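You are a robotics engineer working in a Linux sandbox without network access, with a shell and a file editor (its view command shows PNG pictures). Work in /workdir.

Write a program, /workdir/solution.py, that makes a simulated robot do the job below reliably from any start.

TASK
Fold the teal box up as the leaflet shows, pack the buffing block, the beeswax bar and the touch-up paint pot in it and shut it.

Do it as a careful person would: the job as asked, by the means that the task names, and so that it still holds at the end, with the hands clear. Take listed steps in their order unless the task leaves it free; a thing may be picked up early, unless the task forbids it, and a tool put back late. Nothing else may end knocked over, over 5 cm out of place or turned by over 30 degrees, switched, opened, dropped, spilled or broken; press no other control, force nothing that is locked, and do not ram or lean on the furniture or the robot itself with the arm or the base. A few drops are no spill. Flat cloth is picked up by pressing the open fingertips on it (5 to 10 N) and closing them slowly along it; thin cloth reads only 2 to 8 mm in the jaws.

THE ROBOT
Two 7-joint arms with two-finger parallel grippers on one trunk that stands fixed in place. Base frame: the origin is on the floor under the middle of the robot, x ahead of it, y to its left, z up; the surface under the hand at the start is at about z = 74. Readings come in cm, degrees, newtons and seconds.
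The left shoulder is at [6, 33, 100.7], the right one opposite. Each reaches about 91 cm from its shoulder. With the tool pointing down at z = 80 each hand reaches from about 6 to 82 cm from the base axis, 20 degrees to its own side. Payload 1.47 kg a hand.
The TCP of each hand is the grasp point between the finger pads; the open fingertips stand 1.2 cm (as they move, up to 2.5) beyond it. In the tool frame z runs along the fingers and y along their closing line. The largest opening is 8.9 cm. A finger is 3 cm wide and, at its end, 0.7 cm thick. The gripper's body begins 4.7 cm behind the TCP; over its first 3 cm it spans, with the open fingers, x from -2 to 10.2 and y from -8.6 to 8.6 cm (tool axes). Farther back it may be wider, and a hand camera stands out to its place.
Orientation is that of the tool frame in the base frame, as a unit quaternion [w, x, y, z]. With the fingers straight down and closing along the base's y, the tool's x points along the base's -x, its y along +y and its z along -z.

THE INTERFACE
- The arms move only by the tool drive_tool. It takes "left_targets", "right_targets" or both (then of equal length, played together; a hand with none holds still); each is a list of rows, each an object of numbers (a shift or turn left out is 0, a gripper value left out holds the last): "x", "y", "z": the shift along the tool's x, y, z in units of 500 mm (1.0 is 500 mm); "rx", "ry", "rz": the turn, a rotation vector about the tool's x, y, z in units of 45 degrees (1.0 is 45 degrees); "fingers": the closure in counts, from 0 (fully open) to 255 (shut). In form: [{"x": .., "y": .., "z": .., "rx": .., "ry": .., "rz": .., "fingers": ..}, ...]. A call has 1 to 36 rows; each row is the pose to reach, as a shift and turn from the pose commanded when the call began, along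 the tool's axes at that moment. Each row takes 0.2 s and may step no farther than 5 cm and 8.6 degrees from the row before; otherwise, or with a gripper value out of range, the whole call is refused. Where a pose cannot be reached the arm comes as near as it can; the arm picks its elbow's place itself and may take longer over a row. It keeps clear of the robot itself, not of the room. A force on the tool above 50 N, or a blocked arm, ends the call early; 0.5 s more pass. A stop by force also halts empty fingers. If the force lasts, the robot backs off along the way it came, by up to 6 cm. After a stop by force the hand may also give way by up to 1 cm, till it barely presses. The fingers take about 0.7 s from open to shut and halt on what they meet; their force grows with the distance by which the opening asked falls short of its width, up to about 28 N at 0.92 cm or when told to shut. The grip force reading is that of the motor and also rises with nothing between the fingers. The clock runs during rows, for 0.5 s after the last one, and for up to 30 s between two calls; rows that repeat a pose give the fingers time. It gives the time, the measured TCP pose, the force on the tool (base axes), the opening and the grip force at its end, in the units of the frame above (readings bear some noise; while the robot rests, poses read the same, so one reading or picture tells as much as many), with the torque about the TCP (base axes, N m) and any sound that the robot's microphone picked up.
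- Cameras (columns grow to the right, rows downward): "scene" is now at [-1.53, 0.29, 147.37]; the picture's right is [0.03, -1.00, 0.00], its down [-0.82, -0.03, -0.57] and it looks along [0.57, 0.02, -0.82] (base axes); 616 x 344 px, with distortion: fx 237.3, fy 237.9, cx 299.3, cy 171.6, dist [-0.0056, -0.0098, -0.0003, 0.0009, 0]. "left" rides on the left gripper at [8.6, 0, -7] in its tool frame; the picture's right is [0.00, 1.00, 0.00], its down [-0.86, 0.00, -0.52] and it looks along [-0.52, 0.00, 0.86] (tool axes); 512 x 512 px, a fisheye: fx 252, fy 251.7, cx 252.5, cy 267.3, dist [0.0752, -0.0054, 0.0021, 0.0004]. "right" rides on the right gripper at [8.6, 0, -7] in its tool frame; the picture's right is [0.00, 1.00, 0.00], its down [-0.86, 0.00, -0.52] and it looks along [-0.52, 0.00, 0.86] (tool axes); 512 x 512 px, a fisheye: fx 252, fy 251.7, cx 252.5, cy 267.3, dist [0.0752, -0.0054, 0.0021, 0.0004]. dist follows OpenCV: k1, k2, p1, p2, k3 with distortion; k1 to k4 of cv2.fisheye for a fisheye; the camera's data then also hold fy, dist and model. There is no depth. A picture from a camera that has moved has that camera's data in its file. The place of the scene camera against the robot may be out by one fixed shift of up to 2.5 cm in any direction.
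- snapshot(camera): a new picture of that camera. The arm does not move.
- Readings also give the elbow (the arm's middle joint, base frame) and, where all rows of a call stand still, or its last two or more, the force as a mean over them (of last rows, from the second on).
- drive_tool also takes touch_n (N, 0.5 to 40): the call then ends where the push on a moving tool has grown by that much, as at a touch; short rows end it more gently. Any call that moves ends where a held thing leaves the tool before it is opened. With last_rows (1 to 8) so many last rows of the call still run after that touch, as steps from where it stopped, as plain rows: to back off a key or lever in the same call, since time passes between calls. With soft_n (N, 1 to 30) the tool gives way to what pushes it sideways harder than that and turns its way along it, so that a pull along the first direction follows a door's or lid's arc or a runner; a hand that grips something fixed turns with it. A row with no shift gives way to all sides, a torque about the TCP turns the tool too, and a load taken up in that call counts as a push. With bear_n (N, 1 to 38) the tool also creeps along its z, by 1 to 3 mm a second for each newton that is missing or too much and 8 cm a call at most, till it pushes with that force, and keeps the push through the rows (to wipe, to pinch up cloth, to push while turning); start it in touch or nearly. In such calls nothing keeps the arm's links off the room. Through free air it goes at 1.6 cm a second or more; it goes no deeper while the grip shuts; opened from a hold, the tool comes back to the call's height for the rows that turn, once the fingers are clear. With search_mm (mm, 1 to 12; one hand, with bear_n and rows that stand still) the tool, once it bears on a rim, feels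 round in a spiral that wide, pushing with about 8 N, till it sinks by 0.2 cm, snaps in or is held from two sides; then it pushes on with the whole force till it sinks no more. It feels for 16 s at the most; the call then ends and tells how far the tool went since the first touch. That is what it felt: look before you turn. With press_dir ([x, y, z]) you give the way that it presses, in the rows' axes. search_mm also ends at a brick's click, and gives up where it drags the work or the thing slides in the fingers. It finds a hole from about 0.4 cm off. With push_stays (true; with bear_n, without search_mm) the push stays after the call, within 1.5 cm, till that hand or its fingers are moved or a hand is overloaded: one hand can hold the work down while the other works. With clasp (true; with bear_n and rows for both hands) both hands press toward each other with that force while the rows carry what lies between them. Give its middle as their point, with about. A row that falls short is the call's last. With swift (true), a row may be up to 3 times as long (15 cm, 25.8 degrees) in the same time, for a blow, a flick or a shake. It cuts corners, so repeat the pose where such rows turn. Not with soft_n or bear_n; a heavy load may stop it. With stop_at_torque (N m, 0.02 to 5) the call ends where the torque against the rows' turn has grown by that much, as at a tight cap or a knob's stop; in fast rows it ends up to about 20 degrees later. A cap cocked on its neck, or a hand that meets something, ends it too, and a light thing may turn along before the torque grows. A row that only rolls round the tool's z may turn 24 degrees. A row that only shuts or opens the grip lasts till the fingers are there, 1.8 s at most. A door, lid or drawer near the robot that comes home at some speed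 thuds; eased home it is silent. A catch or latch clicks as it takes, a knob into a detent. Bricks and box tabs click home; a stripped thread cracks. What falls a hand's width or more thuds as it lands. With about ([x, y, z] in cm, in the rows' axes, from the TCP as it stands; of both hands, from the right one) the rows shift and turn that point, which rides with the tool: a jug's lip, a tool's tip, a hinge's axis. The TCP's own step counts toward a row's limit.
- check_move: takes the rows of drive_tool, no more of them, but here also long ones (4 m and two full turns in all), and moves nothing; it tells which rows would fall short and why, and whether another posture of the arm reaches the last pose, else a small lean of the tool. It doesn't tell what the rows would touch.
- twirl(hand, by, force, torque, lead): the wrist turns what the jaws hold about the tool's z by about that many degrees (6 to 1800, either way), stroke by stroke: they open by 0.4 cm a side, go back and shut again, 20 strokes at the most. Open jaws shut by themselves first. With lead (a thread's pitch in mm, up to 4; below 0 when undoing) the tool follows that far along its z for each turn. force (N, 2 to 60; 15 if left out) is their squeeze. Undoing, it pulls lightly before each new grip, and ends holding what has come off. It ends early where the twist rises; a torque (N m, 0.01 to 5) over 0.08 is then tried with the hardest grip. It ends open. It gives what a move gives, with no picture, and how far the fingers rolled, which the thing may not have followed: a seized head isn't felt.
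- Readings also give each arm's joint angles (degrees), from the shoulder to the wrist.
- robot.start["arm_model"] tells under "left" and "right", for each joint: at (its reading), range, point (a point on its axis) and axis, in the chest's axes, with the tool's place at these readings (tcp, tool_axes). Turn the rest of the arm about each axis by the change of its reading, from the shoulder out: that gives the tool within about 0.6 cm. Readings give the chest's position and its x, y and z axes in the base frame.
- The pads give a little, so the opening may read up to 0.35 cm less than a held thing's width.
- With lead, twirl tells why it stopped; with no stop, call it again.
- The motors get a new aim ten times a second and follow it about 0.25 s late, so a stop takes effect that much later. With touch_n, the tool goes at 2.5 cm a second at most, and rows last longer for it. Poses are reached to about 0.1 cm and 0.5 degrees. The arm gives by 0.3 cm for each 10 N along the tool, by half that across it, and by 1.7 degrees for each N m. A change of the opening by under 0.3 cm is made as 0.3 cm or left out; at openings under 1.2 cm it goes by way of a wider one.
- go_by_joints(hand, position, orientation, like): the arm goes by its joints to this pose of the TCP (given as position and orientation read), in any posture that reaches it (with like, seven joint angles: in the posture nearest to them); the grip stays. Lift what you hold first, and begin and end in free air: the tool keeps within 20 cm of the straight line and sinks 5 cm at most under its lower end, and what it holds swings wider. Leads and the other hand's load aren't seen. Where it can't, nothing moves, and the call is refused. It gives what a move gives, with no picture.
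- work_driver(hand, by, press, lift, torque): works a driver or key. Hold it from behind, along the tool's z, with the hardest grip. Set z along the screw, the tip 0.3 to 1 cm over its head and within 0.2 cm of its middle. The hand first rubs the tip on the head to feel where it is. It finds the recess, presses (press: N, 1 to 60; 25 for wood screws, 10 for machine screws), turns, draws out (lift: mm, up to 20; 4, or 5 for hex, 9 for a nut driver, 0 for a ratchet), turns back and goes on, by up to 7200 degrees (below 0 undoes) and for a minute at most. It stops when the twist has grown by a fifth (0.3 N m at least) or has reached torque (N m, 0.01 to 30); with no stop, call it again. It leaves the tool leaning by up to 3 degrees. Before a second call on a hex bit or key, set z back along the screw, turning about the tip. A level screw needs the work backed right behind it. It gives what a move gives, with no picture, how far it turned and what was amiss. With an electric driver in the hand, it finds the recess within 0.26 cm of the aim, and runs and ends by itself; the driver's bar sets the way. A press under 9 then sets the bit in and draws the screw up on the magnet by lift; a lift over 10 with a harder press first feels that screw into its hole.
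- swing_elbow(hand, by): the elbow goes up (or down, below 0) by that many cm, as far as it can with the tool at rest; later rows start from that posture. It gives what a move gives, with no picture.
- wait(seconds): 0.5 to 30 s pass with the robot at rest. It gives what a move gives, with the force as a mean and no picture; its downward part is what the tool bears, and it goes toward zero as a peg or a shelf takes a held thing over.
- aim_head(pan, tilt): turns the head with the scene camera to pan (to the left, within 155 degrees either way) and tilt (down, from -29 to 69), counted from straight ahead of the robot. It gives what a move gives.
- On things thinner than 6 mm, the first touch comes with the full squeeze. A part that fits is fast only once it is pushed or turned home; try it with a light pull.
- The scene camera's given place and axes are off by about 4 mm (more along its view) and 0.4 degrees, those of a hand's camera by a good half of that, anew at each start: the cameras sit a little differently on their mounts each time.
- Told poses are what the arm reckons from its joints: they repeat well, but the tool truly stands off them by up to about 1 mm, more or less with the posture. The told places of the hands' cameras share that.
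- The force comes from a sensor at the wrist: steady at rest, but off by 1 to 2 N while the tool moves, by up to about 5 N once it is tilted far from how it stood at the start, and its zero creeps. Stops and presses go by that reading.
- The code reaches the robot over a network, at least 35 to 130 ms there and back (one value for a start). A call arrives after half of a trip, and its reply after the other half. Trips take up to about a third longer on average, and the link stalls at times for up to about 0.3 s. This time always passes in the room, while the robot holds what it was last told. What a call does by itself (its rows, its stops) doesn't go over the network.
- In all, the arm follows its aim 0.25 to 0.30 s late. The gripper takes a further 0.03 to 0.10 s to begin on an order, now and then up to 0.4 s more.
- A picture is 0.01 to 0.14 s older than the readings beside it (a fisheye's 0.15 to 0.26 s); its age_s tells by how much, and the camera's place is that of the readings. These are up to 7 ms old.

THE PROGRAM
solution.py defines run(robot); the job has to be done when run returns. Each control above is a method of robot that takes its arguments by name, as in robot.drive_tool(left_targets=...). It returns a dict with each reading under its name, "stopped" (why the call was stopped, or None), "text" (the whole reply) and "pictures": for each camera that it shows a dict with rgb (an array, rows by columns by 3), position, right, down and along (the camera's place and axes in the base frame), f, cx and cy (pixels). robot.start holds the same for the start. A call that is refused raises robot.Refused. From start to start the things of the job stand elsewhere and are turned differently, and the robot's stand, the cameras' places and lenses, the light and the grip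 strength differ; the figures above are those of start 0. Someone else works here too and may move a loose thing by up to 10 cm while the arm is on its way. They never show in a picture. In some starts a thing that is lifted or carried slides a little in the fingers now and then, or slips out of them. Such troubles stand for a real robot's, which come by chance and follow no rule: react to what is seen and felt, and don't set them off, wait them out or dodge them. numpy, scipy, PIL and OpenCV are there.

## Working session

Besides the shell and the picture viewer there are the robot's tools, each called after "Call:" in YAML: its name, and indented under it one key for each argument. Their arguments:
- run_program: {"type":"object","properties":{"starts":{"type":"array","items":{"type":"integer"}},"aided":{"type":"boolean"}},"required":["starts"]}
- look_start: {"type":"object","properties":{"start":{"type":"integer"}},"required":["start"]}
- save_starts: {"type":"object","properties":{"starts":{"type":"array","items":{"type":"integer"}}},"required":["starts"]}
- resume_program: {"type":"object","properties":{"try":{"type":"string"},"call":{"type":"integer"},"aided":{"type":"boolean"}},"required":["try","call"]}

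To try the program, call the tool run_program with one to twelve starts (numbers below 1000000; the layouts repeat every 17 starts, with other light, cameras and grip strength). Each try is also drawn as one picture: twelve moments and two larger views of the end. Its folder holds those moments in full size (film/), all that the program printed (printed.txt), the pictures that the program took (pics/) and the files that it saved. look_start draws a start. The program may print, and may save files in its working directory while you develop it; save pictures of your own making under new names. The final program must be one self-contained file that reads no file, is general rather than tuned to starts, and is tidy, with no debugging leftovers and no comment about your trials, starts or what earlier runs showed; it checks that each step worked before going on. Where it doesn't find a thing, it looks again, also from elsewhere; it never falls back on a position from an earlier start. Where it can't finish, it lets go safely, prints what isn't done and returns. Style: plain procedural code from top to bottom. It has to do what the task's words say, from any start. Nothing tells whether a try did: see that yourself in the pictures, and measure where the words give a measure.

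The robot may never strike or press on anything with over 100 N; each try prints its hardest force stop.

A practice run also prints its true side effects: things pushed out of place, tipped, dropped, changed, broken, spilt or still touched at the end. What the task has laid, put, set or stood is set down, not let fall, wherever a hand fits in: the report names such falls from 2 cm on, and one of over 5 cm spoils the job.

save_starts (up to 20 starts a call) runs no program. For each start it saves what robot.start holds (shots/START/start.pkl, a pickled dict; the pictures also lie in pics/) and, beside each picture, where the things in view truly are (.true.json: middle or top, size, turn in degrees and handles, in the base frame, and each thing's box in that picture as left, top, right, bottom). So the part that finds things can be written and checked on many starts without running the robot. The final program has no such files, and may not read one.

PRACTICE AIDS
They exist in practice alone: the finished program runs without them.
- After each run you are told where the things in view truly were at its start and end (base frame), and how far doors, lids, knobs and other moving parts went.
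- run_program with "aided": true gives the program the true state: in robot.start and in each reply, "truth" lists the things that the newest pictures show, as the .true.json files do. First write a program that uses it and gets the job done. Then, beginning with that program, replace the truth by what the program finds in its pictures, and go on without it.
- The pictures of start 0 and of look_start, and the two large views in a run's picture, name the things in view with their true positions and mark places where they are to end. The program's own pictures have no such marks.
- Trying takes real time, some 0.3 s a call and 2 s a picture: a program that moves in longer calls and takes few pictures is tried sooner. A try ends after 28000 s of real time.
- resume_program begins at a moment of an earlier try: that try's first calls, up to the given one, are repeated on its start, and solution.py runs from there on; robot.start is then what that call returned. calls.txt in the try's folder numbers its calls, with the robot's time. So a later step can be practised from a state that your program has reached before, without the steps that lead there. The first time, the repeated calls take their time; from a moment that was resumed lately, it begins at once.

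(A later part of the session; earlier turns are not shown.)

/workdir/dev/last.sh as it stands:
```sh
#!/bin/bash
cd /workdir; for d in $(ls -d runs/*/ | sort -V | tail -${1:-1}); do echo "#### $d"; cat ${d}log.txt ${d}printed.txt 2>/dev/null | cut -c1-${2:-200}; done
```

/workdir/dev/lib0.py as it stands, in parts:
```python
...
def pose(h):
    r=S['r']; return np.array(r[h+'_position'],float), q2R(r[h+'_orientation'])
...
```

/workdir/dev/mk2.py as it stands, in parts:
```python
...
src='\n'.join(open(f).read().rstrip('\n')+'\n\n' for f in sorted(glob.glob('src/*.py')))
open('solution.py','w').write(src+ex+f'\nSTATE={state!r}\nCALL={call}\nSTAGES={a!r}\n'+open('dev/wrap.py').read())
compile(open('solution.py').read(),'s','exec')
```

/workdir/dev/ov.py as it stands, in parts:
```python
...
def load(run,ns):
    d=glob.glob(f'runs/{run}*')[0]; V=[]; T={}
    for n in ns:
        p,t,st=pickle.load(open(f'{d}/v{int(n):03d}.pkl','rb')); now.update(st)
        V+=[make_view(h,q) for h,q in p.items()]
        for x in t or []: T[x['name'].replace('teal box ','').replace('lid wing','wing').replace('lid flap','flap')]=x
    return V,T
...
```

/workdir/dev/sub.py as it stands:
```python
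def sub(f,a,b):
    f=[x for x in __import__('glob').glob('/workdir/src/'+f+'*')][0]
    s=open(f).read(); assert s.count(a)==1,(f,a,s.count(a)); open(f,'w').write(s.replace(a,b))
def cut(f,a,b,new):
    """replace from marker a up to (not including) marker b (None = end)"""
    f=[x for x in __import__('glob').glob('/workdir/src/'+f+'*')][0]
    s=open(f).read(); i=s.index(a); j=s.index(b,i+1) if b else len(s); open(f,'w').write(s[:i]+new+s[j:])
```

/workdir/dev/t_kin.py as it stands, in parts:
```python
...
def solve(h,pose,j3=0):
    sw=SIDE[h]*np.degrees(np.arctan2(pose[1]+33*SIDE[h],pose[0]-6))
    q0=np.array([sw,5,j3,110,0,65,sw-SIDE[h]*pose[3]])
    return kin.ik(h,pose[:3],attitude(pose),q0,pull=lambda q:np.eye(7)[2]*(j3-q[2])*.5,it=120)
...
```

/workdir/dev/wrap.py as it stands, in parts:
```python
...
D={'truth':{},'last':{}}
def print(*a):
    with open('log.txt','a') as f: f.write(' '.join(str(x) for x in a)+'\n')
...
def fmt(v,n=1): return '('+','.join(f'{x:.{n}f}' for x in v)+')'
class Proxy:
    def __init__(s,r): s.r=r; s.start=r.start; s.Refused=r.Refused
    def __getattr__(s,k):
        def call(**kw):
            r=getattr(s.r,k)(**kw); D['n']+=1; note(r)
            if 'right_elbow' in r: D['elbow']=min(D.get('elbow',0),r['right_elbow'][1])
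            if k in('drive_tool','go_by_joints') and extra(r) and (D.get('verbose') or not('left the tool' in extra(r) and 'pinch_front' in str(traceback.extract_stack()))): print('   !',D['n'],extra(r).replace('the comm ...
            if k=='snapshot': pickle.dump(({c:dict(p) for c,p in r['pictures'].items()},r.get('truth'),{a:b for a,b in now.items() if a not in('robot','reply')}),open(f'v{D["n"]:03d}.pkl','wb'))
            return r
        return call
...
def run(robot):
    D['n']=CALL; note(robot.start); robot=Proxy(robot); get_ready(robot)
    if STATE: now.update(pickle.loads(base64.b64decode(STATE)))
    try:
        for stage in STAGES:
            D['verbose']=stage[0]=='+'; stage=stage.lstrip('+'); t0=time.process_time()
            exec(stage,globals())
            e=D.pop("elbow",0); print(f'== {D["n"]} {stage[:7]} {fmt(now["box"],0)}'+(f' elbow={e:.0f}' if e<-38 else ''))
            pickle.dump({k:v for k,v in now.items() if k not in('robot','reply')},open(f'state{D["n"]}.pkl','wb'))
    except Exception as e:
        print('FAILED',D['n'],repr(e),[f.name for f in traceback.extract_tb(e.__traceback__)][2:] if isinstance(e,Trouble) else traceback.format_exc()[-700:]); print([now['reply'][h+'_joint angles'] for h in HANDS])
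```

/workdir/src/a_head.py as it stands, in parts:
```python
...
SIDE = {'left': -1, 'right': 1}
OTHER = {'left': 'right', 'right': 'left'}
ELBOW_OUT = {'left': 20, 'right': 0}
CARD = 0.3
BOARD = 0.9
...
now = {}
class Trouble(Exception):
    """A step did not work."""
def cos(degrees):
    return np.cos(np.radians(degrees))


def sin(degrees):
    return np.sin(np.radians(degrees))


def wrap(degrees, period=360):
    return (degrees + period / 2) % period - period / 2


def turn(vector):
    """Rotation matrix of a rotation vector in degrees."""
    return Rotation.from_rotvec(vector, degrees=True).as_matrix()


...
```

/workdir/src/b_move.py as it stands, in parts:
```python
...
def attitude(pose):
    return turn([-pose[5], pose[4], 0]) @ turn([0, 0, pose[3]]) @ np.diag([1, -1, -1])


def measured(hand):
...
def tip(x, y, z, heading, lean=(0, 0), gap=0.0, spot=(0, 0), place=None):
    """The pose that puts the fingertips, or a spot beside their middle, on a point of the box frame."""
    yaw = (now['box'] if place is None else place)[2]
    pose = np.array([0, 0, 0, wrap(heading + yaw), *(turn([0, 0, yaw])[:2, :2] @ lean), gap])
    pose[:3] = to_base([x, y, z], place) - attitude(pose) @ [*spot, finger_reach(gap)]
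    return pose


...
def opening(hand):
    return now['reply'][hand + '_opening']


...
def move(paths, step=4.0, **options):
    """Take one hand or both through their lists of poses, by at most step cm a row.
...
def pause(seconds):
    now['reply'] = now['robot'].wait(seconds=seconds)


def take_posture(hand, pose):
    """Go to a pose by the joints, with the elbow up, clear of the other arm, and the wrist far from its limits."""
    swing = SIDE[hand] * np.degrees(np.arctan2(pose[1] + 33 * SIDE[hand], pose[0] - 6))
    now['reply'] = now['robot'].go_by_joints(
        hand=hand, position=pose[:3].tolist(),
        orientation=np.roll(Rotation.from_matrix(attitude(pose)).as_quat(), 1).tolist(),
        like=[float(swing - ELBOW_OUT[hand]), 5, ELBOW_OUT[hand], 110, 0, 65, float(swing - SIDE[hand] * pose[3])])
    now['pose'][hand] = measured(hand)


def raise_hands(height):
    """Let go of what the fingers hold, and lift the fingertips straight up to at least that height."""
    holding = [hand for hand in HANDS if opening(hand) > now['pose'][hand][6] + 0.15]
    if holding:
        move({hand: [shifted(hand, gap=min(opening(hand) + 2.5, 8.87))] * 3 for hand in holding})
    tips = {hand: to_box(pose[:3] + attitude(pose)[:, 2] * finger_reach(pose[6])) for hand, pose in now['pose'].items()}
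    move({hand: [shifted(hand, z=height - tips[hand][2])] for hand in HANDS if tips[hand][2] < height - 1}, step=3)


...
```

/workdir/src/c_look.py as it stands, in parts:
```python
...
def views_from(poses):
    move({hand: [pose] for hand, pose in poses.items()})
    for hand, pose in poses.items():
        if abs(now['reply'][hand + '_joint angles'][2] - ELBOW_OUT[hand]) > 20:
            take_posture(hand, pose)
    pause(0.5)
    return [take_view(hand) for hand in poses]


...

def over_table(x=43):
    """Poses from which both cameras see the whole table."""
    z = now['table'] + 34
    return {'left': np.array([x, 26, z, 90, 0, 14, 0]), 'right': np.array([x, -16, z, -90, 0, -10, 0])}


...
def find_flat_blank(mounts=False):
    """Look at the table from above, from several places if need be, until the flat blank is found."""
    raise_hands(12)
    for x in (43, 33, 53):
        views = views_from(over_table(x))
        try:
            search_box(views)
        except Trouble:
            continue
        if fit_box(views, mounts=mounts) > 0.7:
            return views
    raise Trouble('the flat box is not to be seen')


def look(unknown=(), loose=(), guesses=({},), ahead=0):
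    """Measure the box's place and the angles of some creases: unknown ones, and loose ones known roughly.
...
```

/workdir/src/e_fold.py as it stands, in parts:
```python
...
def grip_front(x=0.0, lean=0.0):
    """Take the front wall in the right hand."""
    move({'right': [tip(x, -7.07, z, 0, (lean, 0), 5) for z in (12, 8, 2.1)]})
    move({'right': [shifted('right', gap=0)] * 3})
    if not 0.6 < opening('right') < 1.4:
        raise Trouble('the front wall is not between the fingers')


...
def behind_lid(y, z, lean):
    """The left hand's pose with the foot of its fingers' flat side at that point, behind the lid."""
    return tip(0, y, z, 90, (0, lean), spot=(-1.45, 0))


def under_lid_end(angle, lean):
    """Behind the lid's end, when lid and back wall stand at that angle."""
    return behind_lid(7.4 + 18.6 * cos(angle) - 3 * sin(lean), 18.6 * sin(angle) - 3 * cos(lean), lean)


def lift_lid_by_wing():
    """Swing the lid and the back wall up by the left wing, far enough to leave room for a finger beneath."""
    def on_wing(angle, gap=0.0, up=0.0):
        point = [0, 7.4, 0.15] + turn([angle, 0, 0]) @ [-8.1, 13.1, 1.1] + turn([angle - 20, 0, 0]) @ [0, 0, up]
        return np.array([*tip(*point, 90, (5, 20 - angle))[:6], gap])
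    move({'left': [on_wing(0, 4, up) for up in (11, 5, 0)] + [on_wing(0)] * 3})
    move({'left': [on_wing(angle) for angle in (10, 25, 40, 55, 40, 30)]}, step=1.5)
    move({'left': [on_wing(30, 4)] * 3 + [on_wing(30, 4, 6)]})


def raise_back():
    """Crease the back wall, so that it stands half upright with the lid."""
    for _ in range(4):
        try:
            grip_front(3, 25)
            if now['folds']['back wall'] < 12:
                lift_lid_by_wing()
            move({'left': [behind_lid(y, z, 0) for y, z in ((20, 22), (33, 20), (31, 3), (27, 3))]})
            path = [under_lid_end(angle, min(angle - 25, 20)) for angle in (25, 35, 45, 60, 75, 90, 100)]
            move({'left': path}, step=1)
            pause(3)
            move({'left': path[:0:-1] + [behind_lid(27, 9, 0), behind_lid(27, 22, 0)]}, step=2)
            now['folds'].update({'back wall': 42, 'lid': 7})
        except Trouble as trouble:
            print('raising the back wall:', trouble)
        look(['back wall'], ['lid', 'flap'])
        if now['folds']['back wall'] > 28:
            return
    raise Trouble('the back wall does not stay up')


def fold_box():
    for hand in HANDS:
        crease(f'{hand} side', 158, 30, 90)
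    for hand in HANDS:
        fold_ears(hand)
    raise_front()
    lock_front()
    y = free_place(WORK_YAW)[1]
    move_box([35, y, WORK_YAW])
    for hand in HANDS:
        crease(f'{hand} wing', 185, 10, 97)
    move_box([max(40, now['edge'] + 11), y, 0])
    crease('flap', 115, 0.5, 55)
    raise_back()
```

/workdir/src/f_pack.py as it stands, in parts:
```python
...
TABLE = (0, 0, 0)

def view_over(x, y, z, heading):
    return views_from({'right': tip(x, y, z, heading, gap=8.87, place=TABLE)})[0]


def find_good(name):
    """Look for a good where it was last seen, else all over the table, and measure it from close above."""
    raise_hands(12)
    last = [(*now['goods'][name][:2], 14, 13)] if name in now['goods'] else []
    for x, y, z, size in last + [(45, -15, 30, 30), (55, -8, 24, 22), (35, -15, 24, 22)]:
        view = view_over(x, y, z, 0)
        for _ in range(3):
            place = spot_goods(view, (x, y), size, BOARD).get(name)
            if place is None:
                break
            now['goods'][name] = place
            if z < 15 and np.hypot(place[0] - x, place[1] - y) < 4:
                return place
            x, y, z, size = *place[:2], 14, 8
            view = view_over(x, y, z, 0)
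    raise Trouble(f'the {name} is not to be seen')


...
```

View /workdir/runs/072_start6/film.png

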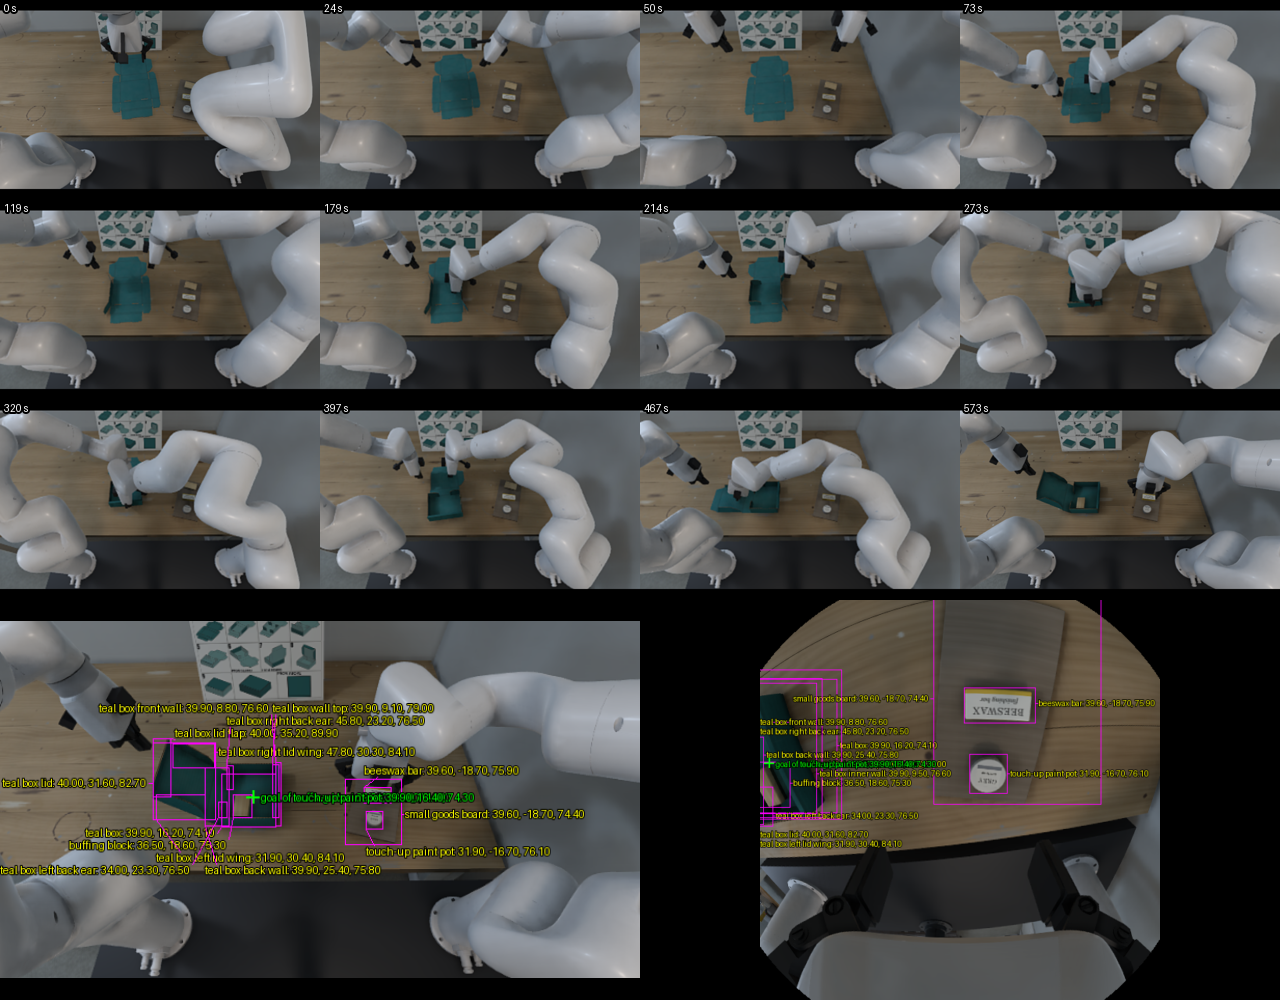

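```bash
cd /workdir; cat dev/kin.py; cat dev/t_kin.py | head -40; python3 -c "
import pickle
s=pickle.load(open('shots/6/start.pkl','rb'))
print(s['arm_model']['right'])
print(s.keys())
"
```

```text
import numpy as np
from scipy.spatial.transform import Rotation as Rot
LO=np.array([-175,-116,-175,-3,-175,-95,-175.]); HI=np.array([175,118,175,181,175,178,175.])
def chain(h):
    s=1 if h=='right' else -1
    P=np.array([[6,0,0],[6,0,0],[6,0,29.3],[11.25,0,29.3],[3.5,0,63.55],[3.5,0,63.55],[-4.1,0,73.25],[-4.1,0,88.23]])+[0,-33*s,100.7]
    A=np.array([[0,0,s],[0,1,0]]*3+[[0,0,s]],float)
    return P,A
def rod(a,t):
    K=np.array([[0,-a[2],a[1]],[a[2],0,-a[0]],[-a[1],a[0],0]]); return np.eye(3)+np.sin(t)*K+(1-np.cos(t))*K@K
CH={h:chain(h) for h in ('left','right')}
def fk(h,q):
    P0,A0=CH[h]; R=np.eye(3); P=[P0[0]]; A=[]
    for j in range(7):
        A.append(R@A0[j]); R=R@rod(A0[j],np.radians(q[j])); P.append(P[-1]+R@(P0[j+1]-P0[j]))
    return np.array(P),np.array(A),R@np.diag([-1,-1,1.])
def ik(h,p,R,q,it=60,pull=None):
    q=np.array(q,float)
    for i in range(it):
        P,A,T=fk(h,q)
        e=np.r_[(p-P[7])/30,Rot.from_matrix(R@T.T).as_rotvec()]
        J=np.vstack([np.cross(A,P[7]-P[:7]).T/30,A.T])
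        Ji=J.T@np.linalg.inv(J@J.T+1e-4*np.eye(6))
        d=np.degrees(Ji@e)
        if pull is not None and i<it-8: d+=(np.eye(7)-Ji@J)@pull(q)
        elif np.linalg.norm(e)<1e-4: break
        q=np.clip(q+d*min(1,20/np.abs(d).max()),LO,HI)
    return q,np.linalg.norm(e)
def sols(h,p,R,n=40,seed=0):
    rng=np.random.default_rng(seed); out=[]
    for k in range(n):
        q0=np.array([rng.uniform(-60,120),rng.uniform(-30,60),rng.uniform(-90,90),rng.uniform(60,140),rng.uniform(-90,90),rng.uniform(20,110),rng.uniform(-150,150)])
        q,e=ik(h,p,R,q0)
        if e<1e-3: out.append(q)
    return out
import glob,sys
for f in sorted(glob.glob('/workdir/src/*.py')): exec(open(f).read())
sys.path.insert(0,'/workdir/dev'); import kin
np.set_printoptions(precision=1,suppress=True,linewidth=200)
now.update(table=74.,box=np.array([42.1,17.5,-80.2]))
def solve(h,pose,j3=0):
    sw=SIDE[h]*np.degrees(np.arctan2(pose[1]+33*SIDE[h],pose[0]-6))
    q0=np.array([sw,5,j3,110,0,65,sw-SIDE[h]*pose[3]])
    return kin.ik(h,pose[:3],attitude(pose),q0,pull=lambda q:np.eye(7)[2]*(j3-q[2])*.5,it=120)
def segdist(a,b,c,d):
    s=np.linspace(0,1,15)[:,None]; return np.linalg.norm((a+s*(b-a))[:,None]-(c+s*(d-c))[None],axis=2).min()
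if __name__=='__main__':
    for z in (15,12,6,1): print(z,solve('right',tip(4,20.3,z,0,(12,0))))
    for q,h in (([38.6,28.1,-55.2,101.5,37.1,69.7,60.5],'left'),([60.0,46.2,-43.4,71.5,43.4,71.0,103.3],'right')): print(h,kin.fk(h,q)[0][[3,4,6,7]].ravel())
    now['box']=np.array([42.5,16,-81.3])
    for jl in (-55,-25,0,25,50):
      for jr in (-43,0,25):
        ql,_=solve('left',tip(0,4.2,.3,90,(0,15)),jl); qr,_=solve('right',at_crease('front wall',3.4,9.3),jr)
        L,R=kin.fk('left',ql)[0],kin.fk('right',qr)[0]
        print(jl,jr,'elbows',L[3],R[3],[round(segdist(L[i],L[j],R[k],R[l]),1) for i,j in ((3,4),(4,6),(6,7)) for k,l in ((3,4),(4,6),(6,7))])
{'at': [-92.59, -45.15, 71.46, 112.38, 42.42, 86.49, 148.83], 'range': [[-175.0, 175.0], [-116.0, 118.0], [-175.0, 175.0], [-3.0, 181.0], [-175.0, 175.0], [-95.0, 178.0], [-175.0, 175.0]], 'point': [[6.0, -33.0, 0.0], [6.0, -33.0, 0.0], [6.94, -12.25, 20.66], [11.86, -13.65, 21.85], [44.11, -27.05, 25.51], [44.11, -27.05, 25.51], [50.63, -30.97, 15.82]], 'axis': [[0.0, 0.0, 1.0], [0.999, -0.0452, 0.0], [0.032, 0.7083, 0.7052], [0.3478, 0.6536, -0.6722], [0.8542, -0.5164, -0.0601], [0.5174, 0.8557, 0.0016], [0.0017, 0.0008, -1.0]], 'slides': [False, False, False, False, False, False, False], 'tcp': [50.66, -30.96, 0.84], 'tool_axes': [[-1.0, -0.0001, -0.0017], [-0.0001, 1.0, 0.0008], [0.0017, 0.0008, -1.0]]}
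dict_keys(['stopped', 'text', 'time', 'left_position', 'left_orientation', 'left_wrist_force', 'left_moment', 'left_opening', 'left_gripper_force', 'left_joint angles', 'left_elbow', 'right_position', 'right_orientation', 'right_wrist_force', 'right_moment', 'right_opening', 'right_gripper_force', 'right_joint angles', 'right_elbow', 'chest position', 'chest axes', 'head pan, tilt', 'pictures', 'arm_model'])
```

```bash
cd /workdir; cat > /tmp/t1.py <<'E'
exec(open('dev/t_kin.py').read().split("if __name__")[0])
P=kin.fk('right',[41.7,-24.1,-5.5,149.8,-1.8,54.3,47.3])[0]; print(P)
now['box']=np.array([40,16,0.])
for x,y,z in (32,-17,14),(32,-17,2),(40,-17,14),(30,-25,14),(45,-15,30),(35,-15,24):
  for j3 in (0,-20,-35):
    q,e=solve('right',tip(x,y,z,0,gap=8.87,place=(0,0,0)),j3); P=kin.fk('right',q)[0]; print(x,y,z,j3,q,round(e,3),P[2],P[3],P[4])
E
python3 /tmp/t1.py; python3 - <<'E'
import json,glob
for s in range(17):
    T=json.load(open(sorted(glob.glob(f'/workdir/shots/{s}/pics/*scene.true.json'))[0]))
    T=T if isinstance(T,list) else T.get('things',T)
    print(s,[(t['name'][-5:],[round(v) for v in t['centre'][:2]]) for t in T if t['name'] in('buffing block','beeswax bar','touch-up paint pot','small goods board','teal box')])
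E
```

```text
[[  6.  -33.  100.7]
 [  6.  -33.  100.7]
 [ -2.9 -41.  127.4]
 [  1.  -38.2 129.6]
 [ 26.6 -18.4 115.8]
 [ 26.6 -18.4 115.8]
 [ 32.5 -13.7 106.1]
 [ 32.3 -13.5  91.2]]
32 -17 14 0 [ 31.6 -27.1  -0.  155.7  -0.   51.4  31.6] 0.0 [ -5.4 -40.  126.8] [ -1.4 -37.5 129.2] [ 25.5 -21.  113.9]
32 -17 14 -20 [ 51.6 -28.7 -20.  155.5 -12.   52.4  41.3] 0.0 [ -2.7 -44.  126.4] [  1.4 -41.7 128.8] [ 26.3 -22.  113.9]
32 -17 14 -35 [ 66.9 -32.6 -35.  154.9 -22.2  54.9  49.6] 0.0 [ -0.2 -47.5 125.4] [  4.  -45.4 127.7] [ 27.1 -22.8 113.9]
32 -17 2 0 [ 31.6  -5.5   0.  162.5   0.   23.   31.6] 0.0 [  3.6 -34.5 129.9] [  8.1 -31.7 130.4] [ 25.5 -21.  101.9]
32 -17 2 -20 [ 50.4  -5.8 -20.  162.5  -5.1  23.1  35.2] 0.0 [  4.1 -35.3 129.8] [  8.6 -32.7 130.3] [ 25.8 -21.4 101.9]
32 -17 2 -35 [ 64.4  -6.6 -35.  162.4  -9.5  23.3  38.4] 0.0 [  4.6 -36.  129.8] [  9.1 -33.5 130.3] [ 26.  -21.7 101.9]
40 -17 14 0 [ 25.2 -12.   -0.  143.    0.   49.1  25.2] 0.0 [  0.5 -35.6 129.4] [  5.1 -33.4 130.5] [ 33.1 -20.2 113.9]
40 -17 14 -20 [ 45.5 -12.8 -20.  142.9  -5.7  49.3  29.7] 0.0 [  1.5 -37.6 129.3] [  6.1 -35.5 130.4] [ 33.4 -20.8 113.9]
40 -17 14 -35 [ 60.8 -14.7 -35.  142.8 -10.9  49.9  33.8] 0.0 [  2.4 -39.5 129. ] [  7.  -37.3 130.1] [ 33.7 -21.2 113.9]
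30 -25 14 0 [ 18.4 -40.7  -0.  164.3   0.   56.5  18.4] 0.0 [-12.1 -39.  122.9] [ -8.4 -37.8 126.3] [ 22.8 -27.4 113.9]
30 -25 14 -20 [ 38.  -42.9 -20.  163.8 -15.9  58.3  31.5] 0.0 [ -9.7 -45.3 122.2] [ -5.8 -44.5 125.5] [ 23.5 -29.  113.9]
30 -25 14 -35 [ 53.4 -48.3 -35.  162.8 -28.7  62.9  42.5] 0.0 [ -7.  -50.6 120.2] [ -2.9 -50.1 123.4] [ 24.4 -30.1 113.9]
45 -15 30 0 [ 24.8  -9.7  -0.  113.4  -0.   76.3  24.8] 0.0 [  1.5 -35.1 129.6] [  6.2 -32.9 130.5] [ 38.1 -18.2 129.9]
45 -15 30 -20 [ 46.7 -10.4 -20.  113.4  -3.6  76.4  27.9] 0.0 [  2.4 -36.8 129.5] [  7.  -34.5 130.4] [ 38.3 -18.6 129.9]
45 -15 30 -35 [ 63.6 -12.1 -35.  113.3  -7.1  76.7  30.8] 0.0 [  3.3 -38.5 129.4] [  7.8 -36.1 130.3] [ 38.5 -18.9 129.9]
35 -15 24 0 [ 31.8 -26.1  -0.  137.8  -0.   68.3  31.8] 0.0 [ -4.9 -39.8 127. ] [ -0.9 -37.3 129.3] [ 28.5 -19.  123.9]
35 -15 24 -20 [ 55.2 -27.9 -20.  137.6  -9.9  69.2  40.9] 0.0 [ -1.8 -44.3 126.6] [  2.1 -41.7 128.9] [ 29.3 -20.  123.9]
35 -15 24 -35 [ 73.7 -32.7 -35.  137.  -19.   71.7  49.4] 0.0 [  1.6 -48.2 125.4] [  5.5 -45.6 127.7] [ 30.1 -20.8 123.9]
0 [('l box', [49, 15]), ('block', [52, -26]), ('x bar', [48, -19]), ('t pot', [43, -13]), ('board', [48, -19])]
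1 [('l box', [53, 17]), ('block', [58, -13]), ('x bar', [54, -20]), ('t pot', [49, -26]), ('board', [54, -20])]
2 [('l box', [46, 14]), ('block', [51, -15]), ('x bar', [59, -15]), ('t pot', [67, -15]), ('board', [59, -15])]
3 [('l box', [53, 18]), ('block', [68, -8]), ('x bar', [60, -8]), ('t pot', [52, -8]), ('board', [60, -8])]
4 [('l box', [40, 16]), ('block', [58, -23]), ('x bar', [54, -16]), ('t pot', [50, -9]), ('board', [54, -16])]
5 [('l box', [52, 9]), ('block', [55, -27]), ('x bar', [58, -19]), ('t pot', [61, -12]), ('board', [58, -19])]
6 [('l box', [46, 12]), ('block', [47, -21]), ('x bar', [40, -19]), ('t pot', [32, -17]), ('board', [40, -19])]
7 [('l box', [47, 5]), ('block', [31, -18]), ('x bar', [37, -23]), ('t pot', [42, -29]), ('board', [37, -23])]
8 [('l box', [49, 14]), ('block', [29, -28]), ('x bar', [37, -25]), ('t pot', [44, -23]), ('board', [37, -25])]
9 [('l box', [42, 20]), ('block', [35, -24]), ('x bar', [39, -17]), ('t pot', [43, -10]), ('board', [39, -17])]
10 [('l box', [42, 11]), ('block', [59, -12]), ('x bar', [52, -14]), ('t pot', [44, -16]), ('board', [52, -14])]
11 [('l box', [45, 9]), ('block', [51, -14]), ('x bar', [52, -22]), ('t pot', [54, -30]), ('board', [52, -22])]
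12 [('l box', [53, 18]), ('block', [45, -11]), ('x bar', [40, -18]), ('t pot', [35, -24]), ('board', [40, -18])]
13 [('l box', [41, 16]), ('block', [54, -10]), ('x bar', [50, -17]), ('t pot', [45, -24]), ('board', [50, -17])]
14 [('l box', [62, 22]), ('block', [42, -22]), ('x bar', [44, -14]), ('t pot', [45, -6]), ('board', [44, -14])]
15 [('l box', [43, 11]), ('block', [35, -24]), ('x bar', [41, -19]), ('t pot', [47, -14]), ('board', [41, -19])]
16 [('l box', [52, 19]), ('block', [67, -27]), ('x bar', [64, -20]), ('t pot', [61, -12]), ('board', [64, -20])]
```

```bash
cd /workdir; cat runs/072_start7/log.txt | cut -c1-220 | head -40; python3 dev/mk2.py 072_start7@269 "D['both']=0" +12:13
```

```text
  7 found 0.99 (46.4,4.8,86.7) off=(-0.2,-0.3,0.1),0.3,t0
    room 18.5 75.5 -9.5 {'pot': '(42.2,-28.9,0.0)', 'bar': '(36.6,-23.3,50.5)', 'ock': '(31.1,-17.5,39.5)'}
 21 calib 0.98 (0.05,-0.17,0.24,-0.25,0.10,0.14) (-0.06,-0.21,0.06,-0.04,-0.21,-0.06)
== 23 survey( (47,5,87) elbow=-41
 31 found 0.95 (47.5,13.4,87.7)
 39 found 0.93 (47.7,15.6,88.3)
 47 found 1.00 (52.7,14.1,42.0)
 56 found 1.00 (44.3,12.9,-49.9)
 64 found 1.00 (42.4,16.2,-82.2)
== 64 lay_bla (42,16,-82)
 80 look 0.98 LS~90/90 LF~-23/-25 LB~-23/-25 LS=90 LF=-25 LB=-25
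== 80 crease( (43,16,-82)
 96 look 0.98 RS~89/90 RF~-24/-24 RB~-22/-24 RS=90 RF=-24 RB=-24
== 96 crease( (43,16,-82)
115 look 0.99 LF~88/89 LB~91/91 LS~97/91 LF=89 LB=91
== 115 fold_ea (42,16,-82)
132 look 0.98 RF~90/90 RB~96/92 RS~90/91 RF=90 RB=92
== 132 fold_ea (42,16,-82)
146 look 0.99 FW~-3/0 WT~5/3 IW~4/-1 WT=3
160 look 0.89 FW~21/23 WT~7/7 IW~5/0 FW=23 WT=7
== 160 raise_f (42,16,-81)
189 look 1.00 FW~87/90 FW=90 WT=79 IW=100
193 look 0.99 
   ! 195 heard: click, click (0,-0,-1) (0,1,0)
== 195 lock_fr (41,16,-81)
205 look 0.99  WT=83 IW=96
224 look 0.98 LW~103/103 LW=103
== 224 move_bo (35,16,-81)
240 look 0.98 RW~103/103 RW=103
== 240 crease( (35,16,-81)
251 look 1.00 
== 251 move_bo (40,16,0)
269 look 0.99 FL~64/61 FL=61
== 269 crease( (40,16,-0)
284 look 0.98 BW~9/6 LID~30/32 FL~70/64 BW=6 LID=32 LW=100 FL=64
299 look 0.95 BW~28/21 LID~23/32 FL~93/87 BW=21 FL=87
== 299 raise_b (40,16,0)
302 find buffing block (31.2,-17.7,39.5) true (31.2,-17.7,75.9,-140.0,0.0)
318 look 0.88 
   packed ock(-3,2,-1) true ock(-3,2,1) pot(2,-45,2) bar(-3,-40,2)
runs/072_start7 269
```

Call:
resume_program:
  try: "runs/072_start7"
  call: 269
  aided: true

```text
start 7: the program ran to its end; ended at 671 s after 15 calls; force stops 0; side effects: none; picture: runs/074_start7/film.png
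truly, at the start (base frame, cm): teal box middle [46.7, 4.6, 74.1], turned 87.0 degrees; buffing block middle [31.2, -17.7, 75.9], turned -140.0 degrees; teal box inside top [46.5, 4.6, 74.3], turned 87.0 degrees; beeswax bar middle [36.8, -23.4, 75.9], turned -129.0 degrees; touch-up paint pot middle [42.4, -29.1, 76.1], turned -135.0 degrees; teal box back wall middle [36.8, 5.2, 74.1], turned to -0.0 degrees (shut 90.0, open 0.0); teal box left back ear middle [36.2, -5.8, 74.1], turned to 0.0 degrees (shut 90.0, open 0.0); teal box lid middle [27.6, 5.7, 74.1], turned to -0.0 degrees (shut 90.0, open 0.0); teal box left front ear middle [56.0, -7.0, 74.1], turned to -0.0 degrees (shut 90.0, open 0.0); teal box left side middle [46.0, -6.4, 74.1], turned to 0.0 degrees (shut 90.0, open 0.0); teal box right back ear middle [37.6, 16.2, 74.1], turned to 0.0 degrees (shut 90.0, open 0.0); teal box left lid wing middle [26.7, -4.2, 74.1], turned to 0.0 degrees (shut 90.0, open 0.0); teal box right side middle [47.3, 15.7, 74.1], turned to 0.0 degrees (shut 90.0, open 0.0); teal box right lid wing middle [27.9, 15.8, 74.1], turned to 0.0 degrees (shut 90.0, open 0.0); teal box front wall middle [56.5, 4.0, 74.1], turned to -0.0 degrees (shut 90.0, open 0.0); small goods board middle [36.8, -23.4, 74.4], turned -135.0 degrees
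truly, at the end (base frame, cm): teal box middle [39.8, 16.3, 74.1], turned 0.0 degrees; buffing block middle [31.2, -17.7, 75.9], turned -140.0 degrees; teal box inside top [39.8, 16.4, 74.3], turned 0.0 degrees; beeswax bar middle [36.8, -23.4, 75.9], turned -129.0 degrees; touch-up paint pot middle [42.4, -29.1, 76.1], turned -135.0 degrees; teal box lid flap middle [39.9, 35.3, 89.9], turned to 61.5 degrees (shut 90.0, open 0.0); teal box lid middle [39.8, 31.6, 82.7], turned to 7.5 degrees (shut 90.0, open 0.0); teal box right lid wing middle [47.6, 30.4, 84.1], turned to 103.0 degrees (shut 90.0, open 0.0); teal box left lid wing middle [31.8, 30.4, 84.1], turned to 94.1 degrees (shut 90.0, open 0.0); teal box wall top middle [39.8, 9.2, 79.0], turned to 84.5 degrees (shut 90.0, open 0.0); teal box inner wall middle [39.8, 9.5, 76.7], turned to 94.6 degrees (shut 90.0, open 0.0); teal box front wall middle [39.8, 8.8, 76.6], turned to 89.4 degrees (shut 90.0, open 0.0); teal box right side middle [48.4, 16.2, 76.6], turned to 90.5 degrees (shut 90.0, open 0.0); teal box left side middle [31.2, 16.3, 76.6], turned to 90.8 degrees (shut 90.0, open 0.0); teal box back wall middle [39.8, 25.4, 75.8], turned to 42.9 degrees (shut 90.0, open 0.0); teal box right back ear middle [45.8, 23.3, 76.5], turned to 91.0 degrees (shut 90.0, open 0.0)
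truly, parts that move: teal box back wall turns from 90 (shut) to 0 (open) degrees: -0 at the start, -0.2 to 43.2 on the way, 42.9 at the end; teal box left back ear turns from 90 (shut) to 0 (open) degrees: 0 at the start, -47.6 to 172 on the way, 90.8 at the end; teal box lid turns from 90 (shut) to 0 (open) degrees: -0 at the start, -1.1 to 20.7 on the way, 7.5 at the end; teal box left front ear turns from 90 (shut) to 0 (open) degrees: -0 at the start, -47.6 to 168.8 on the way, 89.6 at the end; teal box left side turns from 90 (shut) to 0 (open) degrees: 0 at the start, -0.1 to 151.4 on the way, 90.8 at the end; teal box right back ear turns from 90 (shut) to 0 (open) degrees: 0 at the start, -45.5 to 172 on the way, 91 at the end; teal box left lid wing turns from 90 (shut) to 0 (open) degrees: 0 at the start, 0 to 172 on the way, 94.1 at the end; teal box right side turns from 90 (shut) to 0 (open) degrees: 0 at the start, -0.1 to 150.8 on the way, 90.5 at the end
```

```bash
cd /workdir; dev/last.sh 1
```

```text
#### runs/074_start7/
== 269 D['both (40,16,-0)
270 grip_front LS=91 RS=90 LF=90 RF=90 LB=91 RB=91 FW=89 WT=84 IW=95 LW=103 RW=103 FL=61 r:(2.9,-7.1,2.1)F(0,0,0)o=4.99
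271 grip_front r:(2.9,-7.1,1.9)F(0,0,0)o=0.97
272 lift_lid_b LW=95 l:(-8.1,20.5,1.3)F(0,-0,-1)o=0.31
273 lift_lid_b LID=2 l:(-8.1,18.3,7.7)F(1,1,-1)o=0.31
274 lift_lid_b LID=-1 l:(-8.1,17.2,13.7)F(0,-0,-1)o=4.02
275 raise_back l:(0.0,28.6,3.1)F(0,-0,-0)
276 raise_back LID=21 off=(-0.1,0.0,0.4),0.3,t1 l:(0.0,4.5,15.0)F(-0,1,-1)
278 raise_back BW=43 l:(-0.0,28.5,22.0)F(0,-0,-1)
284 look 0.93 BW~41/43 LID~9/8 FL~65/62 LID=8
== 284 raise_b (40,16,0)
```

```bash
cd /workdir; paste <(sed -n '262,286p' runs/072_start7/calls.txt) <(sed -n '262,286p' runs/074_start7/calls.txt); cat runs/072_start7/printed.txt | head; sed -n '40,80p' runs/072_start7/log.txt | cut -c1-200; ls runs/072_start7/film
```

```text
262 616.0 s drive_tool	262 616.0 s drive_tool
263 617.2 s wait	263 617.2 s wait
264 620.1 s drive_tool	264 620.1 s drive_tool
265 622.0 s drive_tool	265 622.0 s drive_tool
266 625.2 s drive_tool	266 625.2 s drive_tool
267 626.4 s wait	267 626.4 s wait
268 626.5 s snapshot	268 626.5 s snapshot
269 626.6 s snapshot	269 626.6 s snapshot
270 631.2 s drive_tool	270 631.1 s drive_tool
271 632.8 s drive_tool	271 632.8 s drive_tool
272 636.3 s drive_tool	272 636.2 s drive_tool
273 640.2 s drive_tool	273 640.1 s drive_tool
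274 642.2 s drive_tool	274 642.3 s drive_tool
275 645.9 s drive_tool	275 645.8 s drive_tool
276 652.8 s drive_tool	276 652.6 s drive_tool
277 656.4 s wait	277 656.3 s wait
278 661.9 s drive_tool	278 661.8 s drive_tool
279 663.4 s drive_tool	279 663.2 s drive_tool
280 665.5 s drive_tool	280 666.1 s drive_tool
281 669.1 s drive_tool	281 669.9 s drive_tool
282 670.2 s wait	282 671.1 s wait
283 670.4 s snapshot	283 671.2 s snapshot
284 670.5 s snapshot	284 671.4 s snapshot
285 675.3 s drive_tool	
286 677.0 s drive_tool	
   packed ock(-3,2,-1) true ock(-3,2,1) pot(2,-45,2) bar(-3,-40,2)
322 find touch-up paint pot (42.4,-29.0,0.0) true (42.4,-29.1,76.1,-135.0,0.0)
338 look 0.87 
   packed pot(4,2,-0) ock(-3,2,1) true ock(-3,2,1) pot(4,2,2) bar(-3,-40,2)
341 find beeswax bar (36.8,-23.4,50.5) true (36.8,-23.4,75.9,-129.0,0.0)
357 look 0.90 
   packed bar(1,-3,1) pot(4,2,-0) ock(-3,3,3) true ock(-3,3,1) pot(4,2,2) bar(1,-3,1)
== 357 pack_go (40,16,0) elbow=-39
381 look 0.97 BW~26/28 LID~74/73 FL~86/87 LB=165 RB=167 BW=28 LID=73 LW=103
404 look 0.98 BW~22/23 LID~73/72 FL~86/87 LB=103 RB=103 BW=23
427 look 0.97 BW~23/24 LID~72/72 FL~87/87
451 look 0.98 BW~23/24 LID~72/72 FL~87/87
FAILED 451 Trouble('the lid does not stay shut') ['shut_box']
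[[-18.9, -25.8, 31.7, 139.5, 28.0, 63.7, 87.5], [27.9, -6.9, 10.5, 127.6, 13.5, 52.0, 120.8]]
00_0s.png
01_25s.png
02_69s.png
03_103s.png
04_141s.png
05_212s.png
06_320s.png
07_398s.png
08_497s.png
09_625s.png
10_863s.png
11_1006s.png
```

```bash
cd /workdir; cat > /tmp/t1.py <<'E'
exec(open('dev/t_kin.py').read().split("if __name__")[0])
def ext(q):
    P,A,_=kin.fk('right',q); a=A[3][1]; return P[3][1]-9*abs(a)-4.5*np.sqrt(1-a*a)
print(ext([41.7,-24.1,-5.5,149.8,-1.8,54.3,47.3]))
now['box']=np.array([40,16,0.])
T=(0,0,0)
poses={f'over{x}':over_table(x)['right'] for x in (33,43,48,53)}
for x,y,z in (29,-28,14),(29,-28,2),(32,-17,14),(42,-29,14),(50,-30,14),(54,-30,14),(54,-30,2),(67,-27,14),(67,-27,2),(45,-15,30),(35,-15,24),(45,-35,14),(45,-35,2),(25,-32,14): poses[f'{x},{y},{z}']=tip(x,y,z,0,gap=8.87,place=T)
for k,p in poses.items():
    out=[]
    for j3 in (-40,-25,-10,0,10,25,40):
        q,e=solve('right',p,j3); out.append(ext(q) if e<.01 else np.nan)
    print(f'{k:12s}',np.array(out),solve('right',p,0)[0])
E
python3 /tmp/t1.py
```

```text
-48.06540010162352
over33       [-61.7 -57.1 -52.  -48.5 -44.7 -37.8 -26.1] [ 25.6 -35.2  -0.  131.3   9.2  79.7 114.3]
over43       [-51.7 -48.4 -45.8 -44.2 -42.5 -39.8 -36. ] [ 19.4 -17.   -0.  117.    9.7  76.8 107.4]
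over48       [-45.9 -44.4 -43.3 -42.6 -41.9 -40.7 -39.2] [ 17.2  -7.8  -0.  108.1   9.8  76.9 105.2]
over53       [-40.7 -40.9 -41.1 -41.3 -41.4 -41.6 -41.8] [ 15.4   1.6  -0.   97.7   9.8  78.2 103.6]
29,-28,14    [-62.7 -56.4 -50.4 -46.5 -42.6 -36.7 -29.3] [ 12.3 -46.    0.  166.9   0.   59.   12.3]
29,-28,2     [-50.6 -47.7 -45.3 -43.8 -42.4 -40.2 -37.6] [ 12.3 -19.9  -0.  176.   -0.   23.9  12.3]
32,-17,14    [-56.4 -52.8 -49.6 -47.6 -45.5 -42.  -37.6] [ 31.6 -27.1  -0.  155.7  -0.   51.4  31.6]
42,-29,14    [-49.4 -46.4 -44.1 -42.7 -41.4 -39.3 -36.7] [  6.3 -14.7   0.  145.5   0.   49.2   6.3]
50,-30,14    [-41.9 -41.9 -41.9 -41.9 -41.9 -42.  -42. ] [  3.9   0.1   0.  130.    0.   49.9   3.9]
54,-30,14    [-39.1 -40.2 -41.1 -41.7 -42.3 -43.4 -44.8] [  3.6   7.2  -0.  121.3   0.   51.5   3.6]
54,-30,2     [-33.8 -37.  -39.7 -41.3 -43.2 -46.4 -50.2] [  3.6  20.6  -0.  126.1   0.   33.2   3.6]
67,-27,14    [-33.6 -36.4 -38.8 -40.5 -42.4 -45.4 -48.6] [ 5.6 31.5  0.  86.3 -0.  62.3  5.6]
67,-27,2     [-31.  -34.7 -37.9 -40.1 -42.7 -46.7 -50.6] [ 5.6 41.1  0.  91.4 -0.  47.4  5.6]
45,-15,30    [-46.7 -45.1 -43.8 -43.  -42.1 -40.8 -38.9] [ 24.8  -9.7  -0.  113.4  -0.   76.3  24.8]
35,-15,24    [-56.3 -52.7 -49.4 -47.3 -45.1 -41.3 -35.9] [ 31.8 -26.1  -0.  137.8  -0.   68.3  31.8]
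45,-35,14    [-46.5 -44.6 -43.1 -42.2 -41.5 -40.2 -38.7] [ -2.9  -9.2   0.  140.1  -0.   49.   -2.9]
45,-35,2     [-39.3 -40.8 -41.9 -42.7 -43.5 -44.9 -46.7] [ -2.9   7.8  -0.  145.6   0.   26.6  -2.9]
25,-32,14    [-64.2 -56.5 -48.7 -43.4 -39.  -31.9 -22.4] [  3.  -61.6  -0.  173.2  -0.   68.4   3. ]
```

```bash
cd /workdir; cat dev/sub.py; cp -r src /workdir/dev/src_072; python3 - <<'E'
exec(open('dev/sub.py').read())
sub('a_',"ELBOW_OUT = {'left': 20, 'right': 0}\n","")
cut('b_','def take_posture','def raise_hands','''def elbow_twist(hand, pose):
    """The third joint's angle that keeps the elbow clear of the other arm, and of the wall on the right."""
    return -10 if hand == 'right' and pose[0] > 47 and pose[1] < -3 else 22


def take_posture(hand, pose):
    """Go to a pose by the joints, with the elbow up and the wrist far from its limits."""
    swing = SIDE[hand] * np.degrees(np.arctan2(pose[1] + 33 * SIDE[hand], pose[0] - 6))
    twist = elbow_twist(hand, pose)
    now['reply'] = now['robot'].go_by_joints(
        hand=hand, position=pose[:3].tolist(),
        orientation=np.roll(Rotation.from_matrix(attitude(pose)).as_quat(), 1).tolist(),
        like=[float(swing - twist), 5, twist, 110, 0, 65, float(swing - SIDE[hand] * pose[3])])
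    now['pose'][hand] = measured(hand)


''')
sub('c_look',"- ELBOW_OUT[hand]) > 20:","- elbow_twist(hand, pose)) > 17:")
sub('c_look',"def over_table(x=43)","def over_table(x=46)")
sub('c_look',"for x in (43, 33, 53):","for x in (46, 38, 54):")
sub('f_',"""    return views_from({'right': tip(x, y, z, heading, gap=8.87, place=TABLE)})[0]""","""    pose = tip(x, y, z, 0, gap=8.87, place=TABLE)
    take_posture('right', pose)
    return views_from({'right': pose})[0]""")
sub('f_',"def view_over(x, y, z, heading):","def view_over(x, y, z):")
s=open('src/f_pack.py').read().replace("view_over(x, y, z, 0)","view_over(x, y, z)"); open('src/f_pack.py','w').write(s)
cut('e_','def lift_lid_by_wing','def fold_box','''def lift_lid_by_wing():
    """Swing the lid and the back wall up by the left wing, far enough to leave room for a finger beneath."""
    def on_wing(wall, lid, gap=0.0, up=0.0):
        lean = max(20 - wall - lid, -35)
        point = [0, 7.4, 0.15] + turn([wall, 0, 0]) @ ([-8.1, 4.8, 0] + turn([lid, 0, 0]) @ [0, 8.3, 1.1])
        return np.array([*tip(*(point + turn([-lean, 0, 0]) @ [0, 0, up]), 90, (5, lean))[:6], gap])
    wall, lid = now['folds']['back wall'], now['folds']['lid']
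    move({'left': [on_wing(wall, lid, 4, up) for up in (11, 5, 0)] + [on_wing(wall, lid)] * 3})
    if not 0.15 < opening('left') < 0.7:
        raise Trouble('the wing is not between the fingers')
    move({'left': [on_wing(*angles) for angles in [*np.linspace([wall, lid], [58, 0], 5), (40, 0), (30, 0)]]}, step=1.5)
    move({'left': [on_wing(30, 0, 4)] * 3 + [on_wing(30, 0, 4, 6)]})


def push_back_wall(top):
    """Push the back wall up to that angle from behind: by the lid's end, unless the lid's crease has gone soft."""
    wall = now['folds']['back wall']
    angles = np.linspace(max(wall - 5, 25), top, 7)
    z = 3 if wall < 35 else 9
    move({'left': [behind_lid(y, z, 0) for y, z in ((20, 22), (33, 20), (31, z), (27, z))]})
    if now['folds']['lid'] < 18:
        path = [under_lid_end(angle, min(angle - 25, 20)) for angle in angles]
    else:
        path = [behind_lid(16, 1.5, 25)] + [
            behind_lid(7.6 + 4.8 * cos(angle) - 0.6, 4.8 * sin(angle) - 1.2, 25) for angle in angles]
    move({'left': path}, step=1)
    return path


def raise_back():
    """Crease the back wall, so that it stands half upright with the lid."""
    for _ in range(8):
        try:
            grip_front(3, 25)
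            if now['folds']['back wall'] < 13:
                lift_lid_by_wing()
                now['folds']['back wall'] = 20
            else:
                path = push_back_wall(100)
                pause(3)
                move({'left': path[:0:-1] + [behind_lid(27, 9, 0), behind_lid(27, 22, 0)]}, step=2)
                now['folds']['back wall'] = 42
        except Trouble as trouble:
            print('raising the back wall:', trouble)
        look(['back wall', 'lid'], ['flap'])
        if now['folds']['back wall'] > 33:
            return
    raise Trouble('the back wall does not stay up')


''')
w=open('dev/wrap.py').read()
w=w.replace("""            if 'right_elbow' in r: D['elbow']=min(D.get('elbow',0),r['right_elbow'][1])""","""            if 'right_elbow' in r: D['elbow']=min(D.get('elbow',0),_ext(r['right_joint angles'],r['right_elbow']))""")
w=w.replace("if e<-38 else","if e<-43.5 else")
w=w.replace("class Proxy:","""def _ext(q,e):
    a=(turn([0,0,q[0]])@turn([0,q[1],0])@turn([0,0,q[2]]))[1,1]; return e[1]-9*abs(a)-4.5*np.sqrt(1-a*a)
class Proxy:""")
open('dev/wrap.py','w').write(w)
E
python3 dev/mk2.py 072_start7@269 "grip_front(3,25);lift_lid_by_wing();look(['back wall','lid'],['flap'])" "+grip_front(3,25);hold=1;now['folds']['lid']=20;path=push_back_wall(100);move({'left': path[:0:-1] + [behind_lid(27, 9, 0), behind_lid(27, 22, 0)]}, step=2);look(['back wall','lid'],['flap'])"
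```

```text
def sub(f,a,b):
    f=[x for x in __import__('glob').glob('/workdir/src/'+f+'*')][0]
    s=open(f).read(); assert s.count(a)==1,(f,a,s.count(a)); open(f,'w').write(s.replace(a,b))
def cut(f,a,b,new):
    """replace from marker a up to (not including) marker b (None = end)"""
    f=[x for x in __import__('glob').glob('/workdir/src/'+f+'*')][0]
    s=open(f).read(); i=s.index(a); j=s.index(b,i+1) if b else len(s); open(f,'w').write(s[:i]+new+s[j:])
runs/072_start7 269
```

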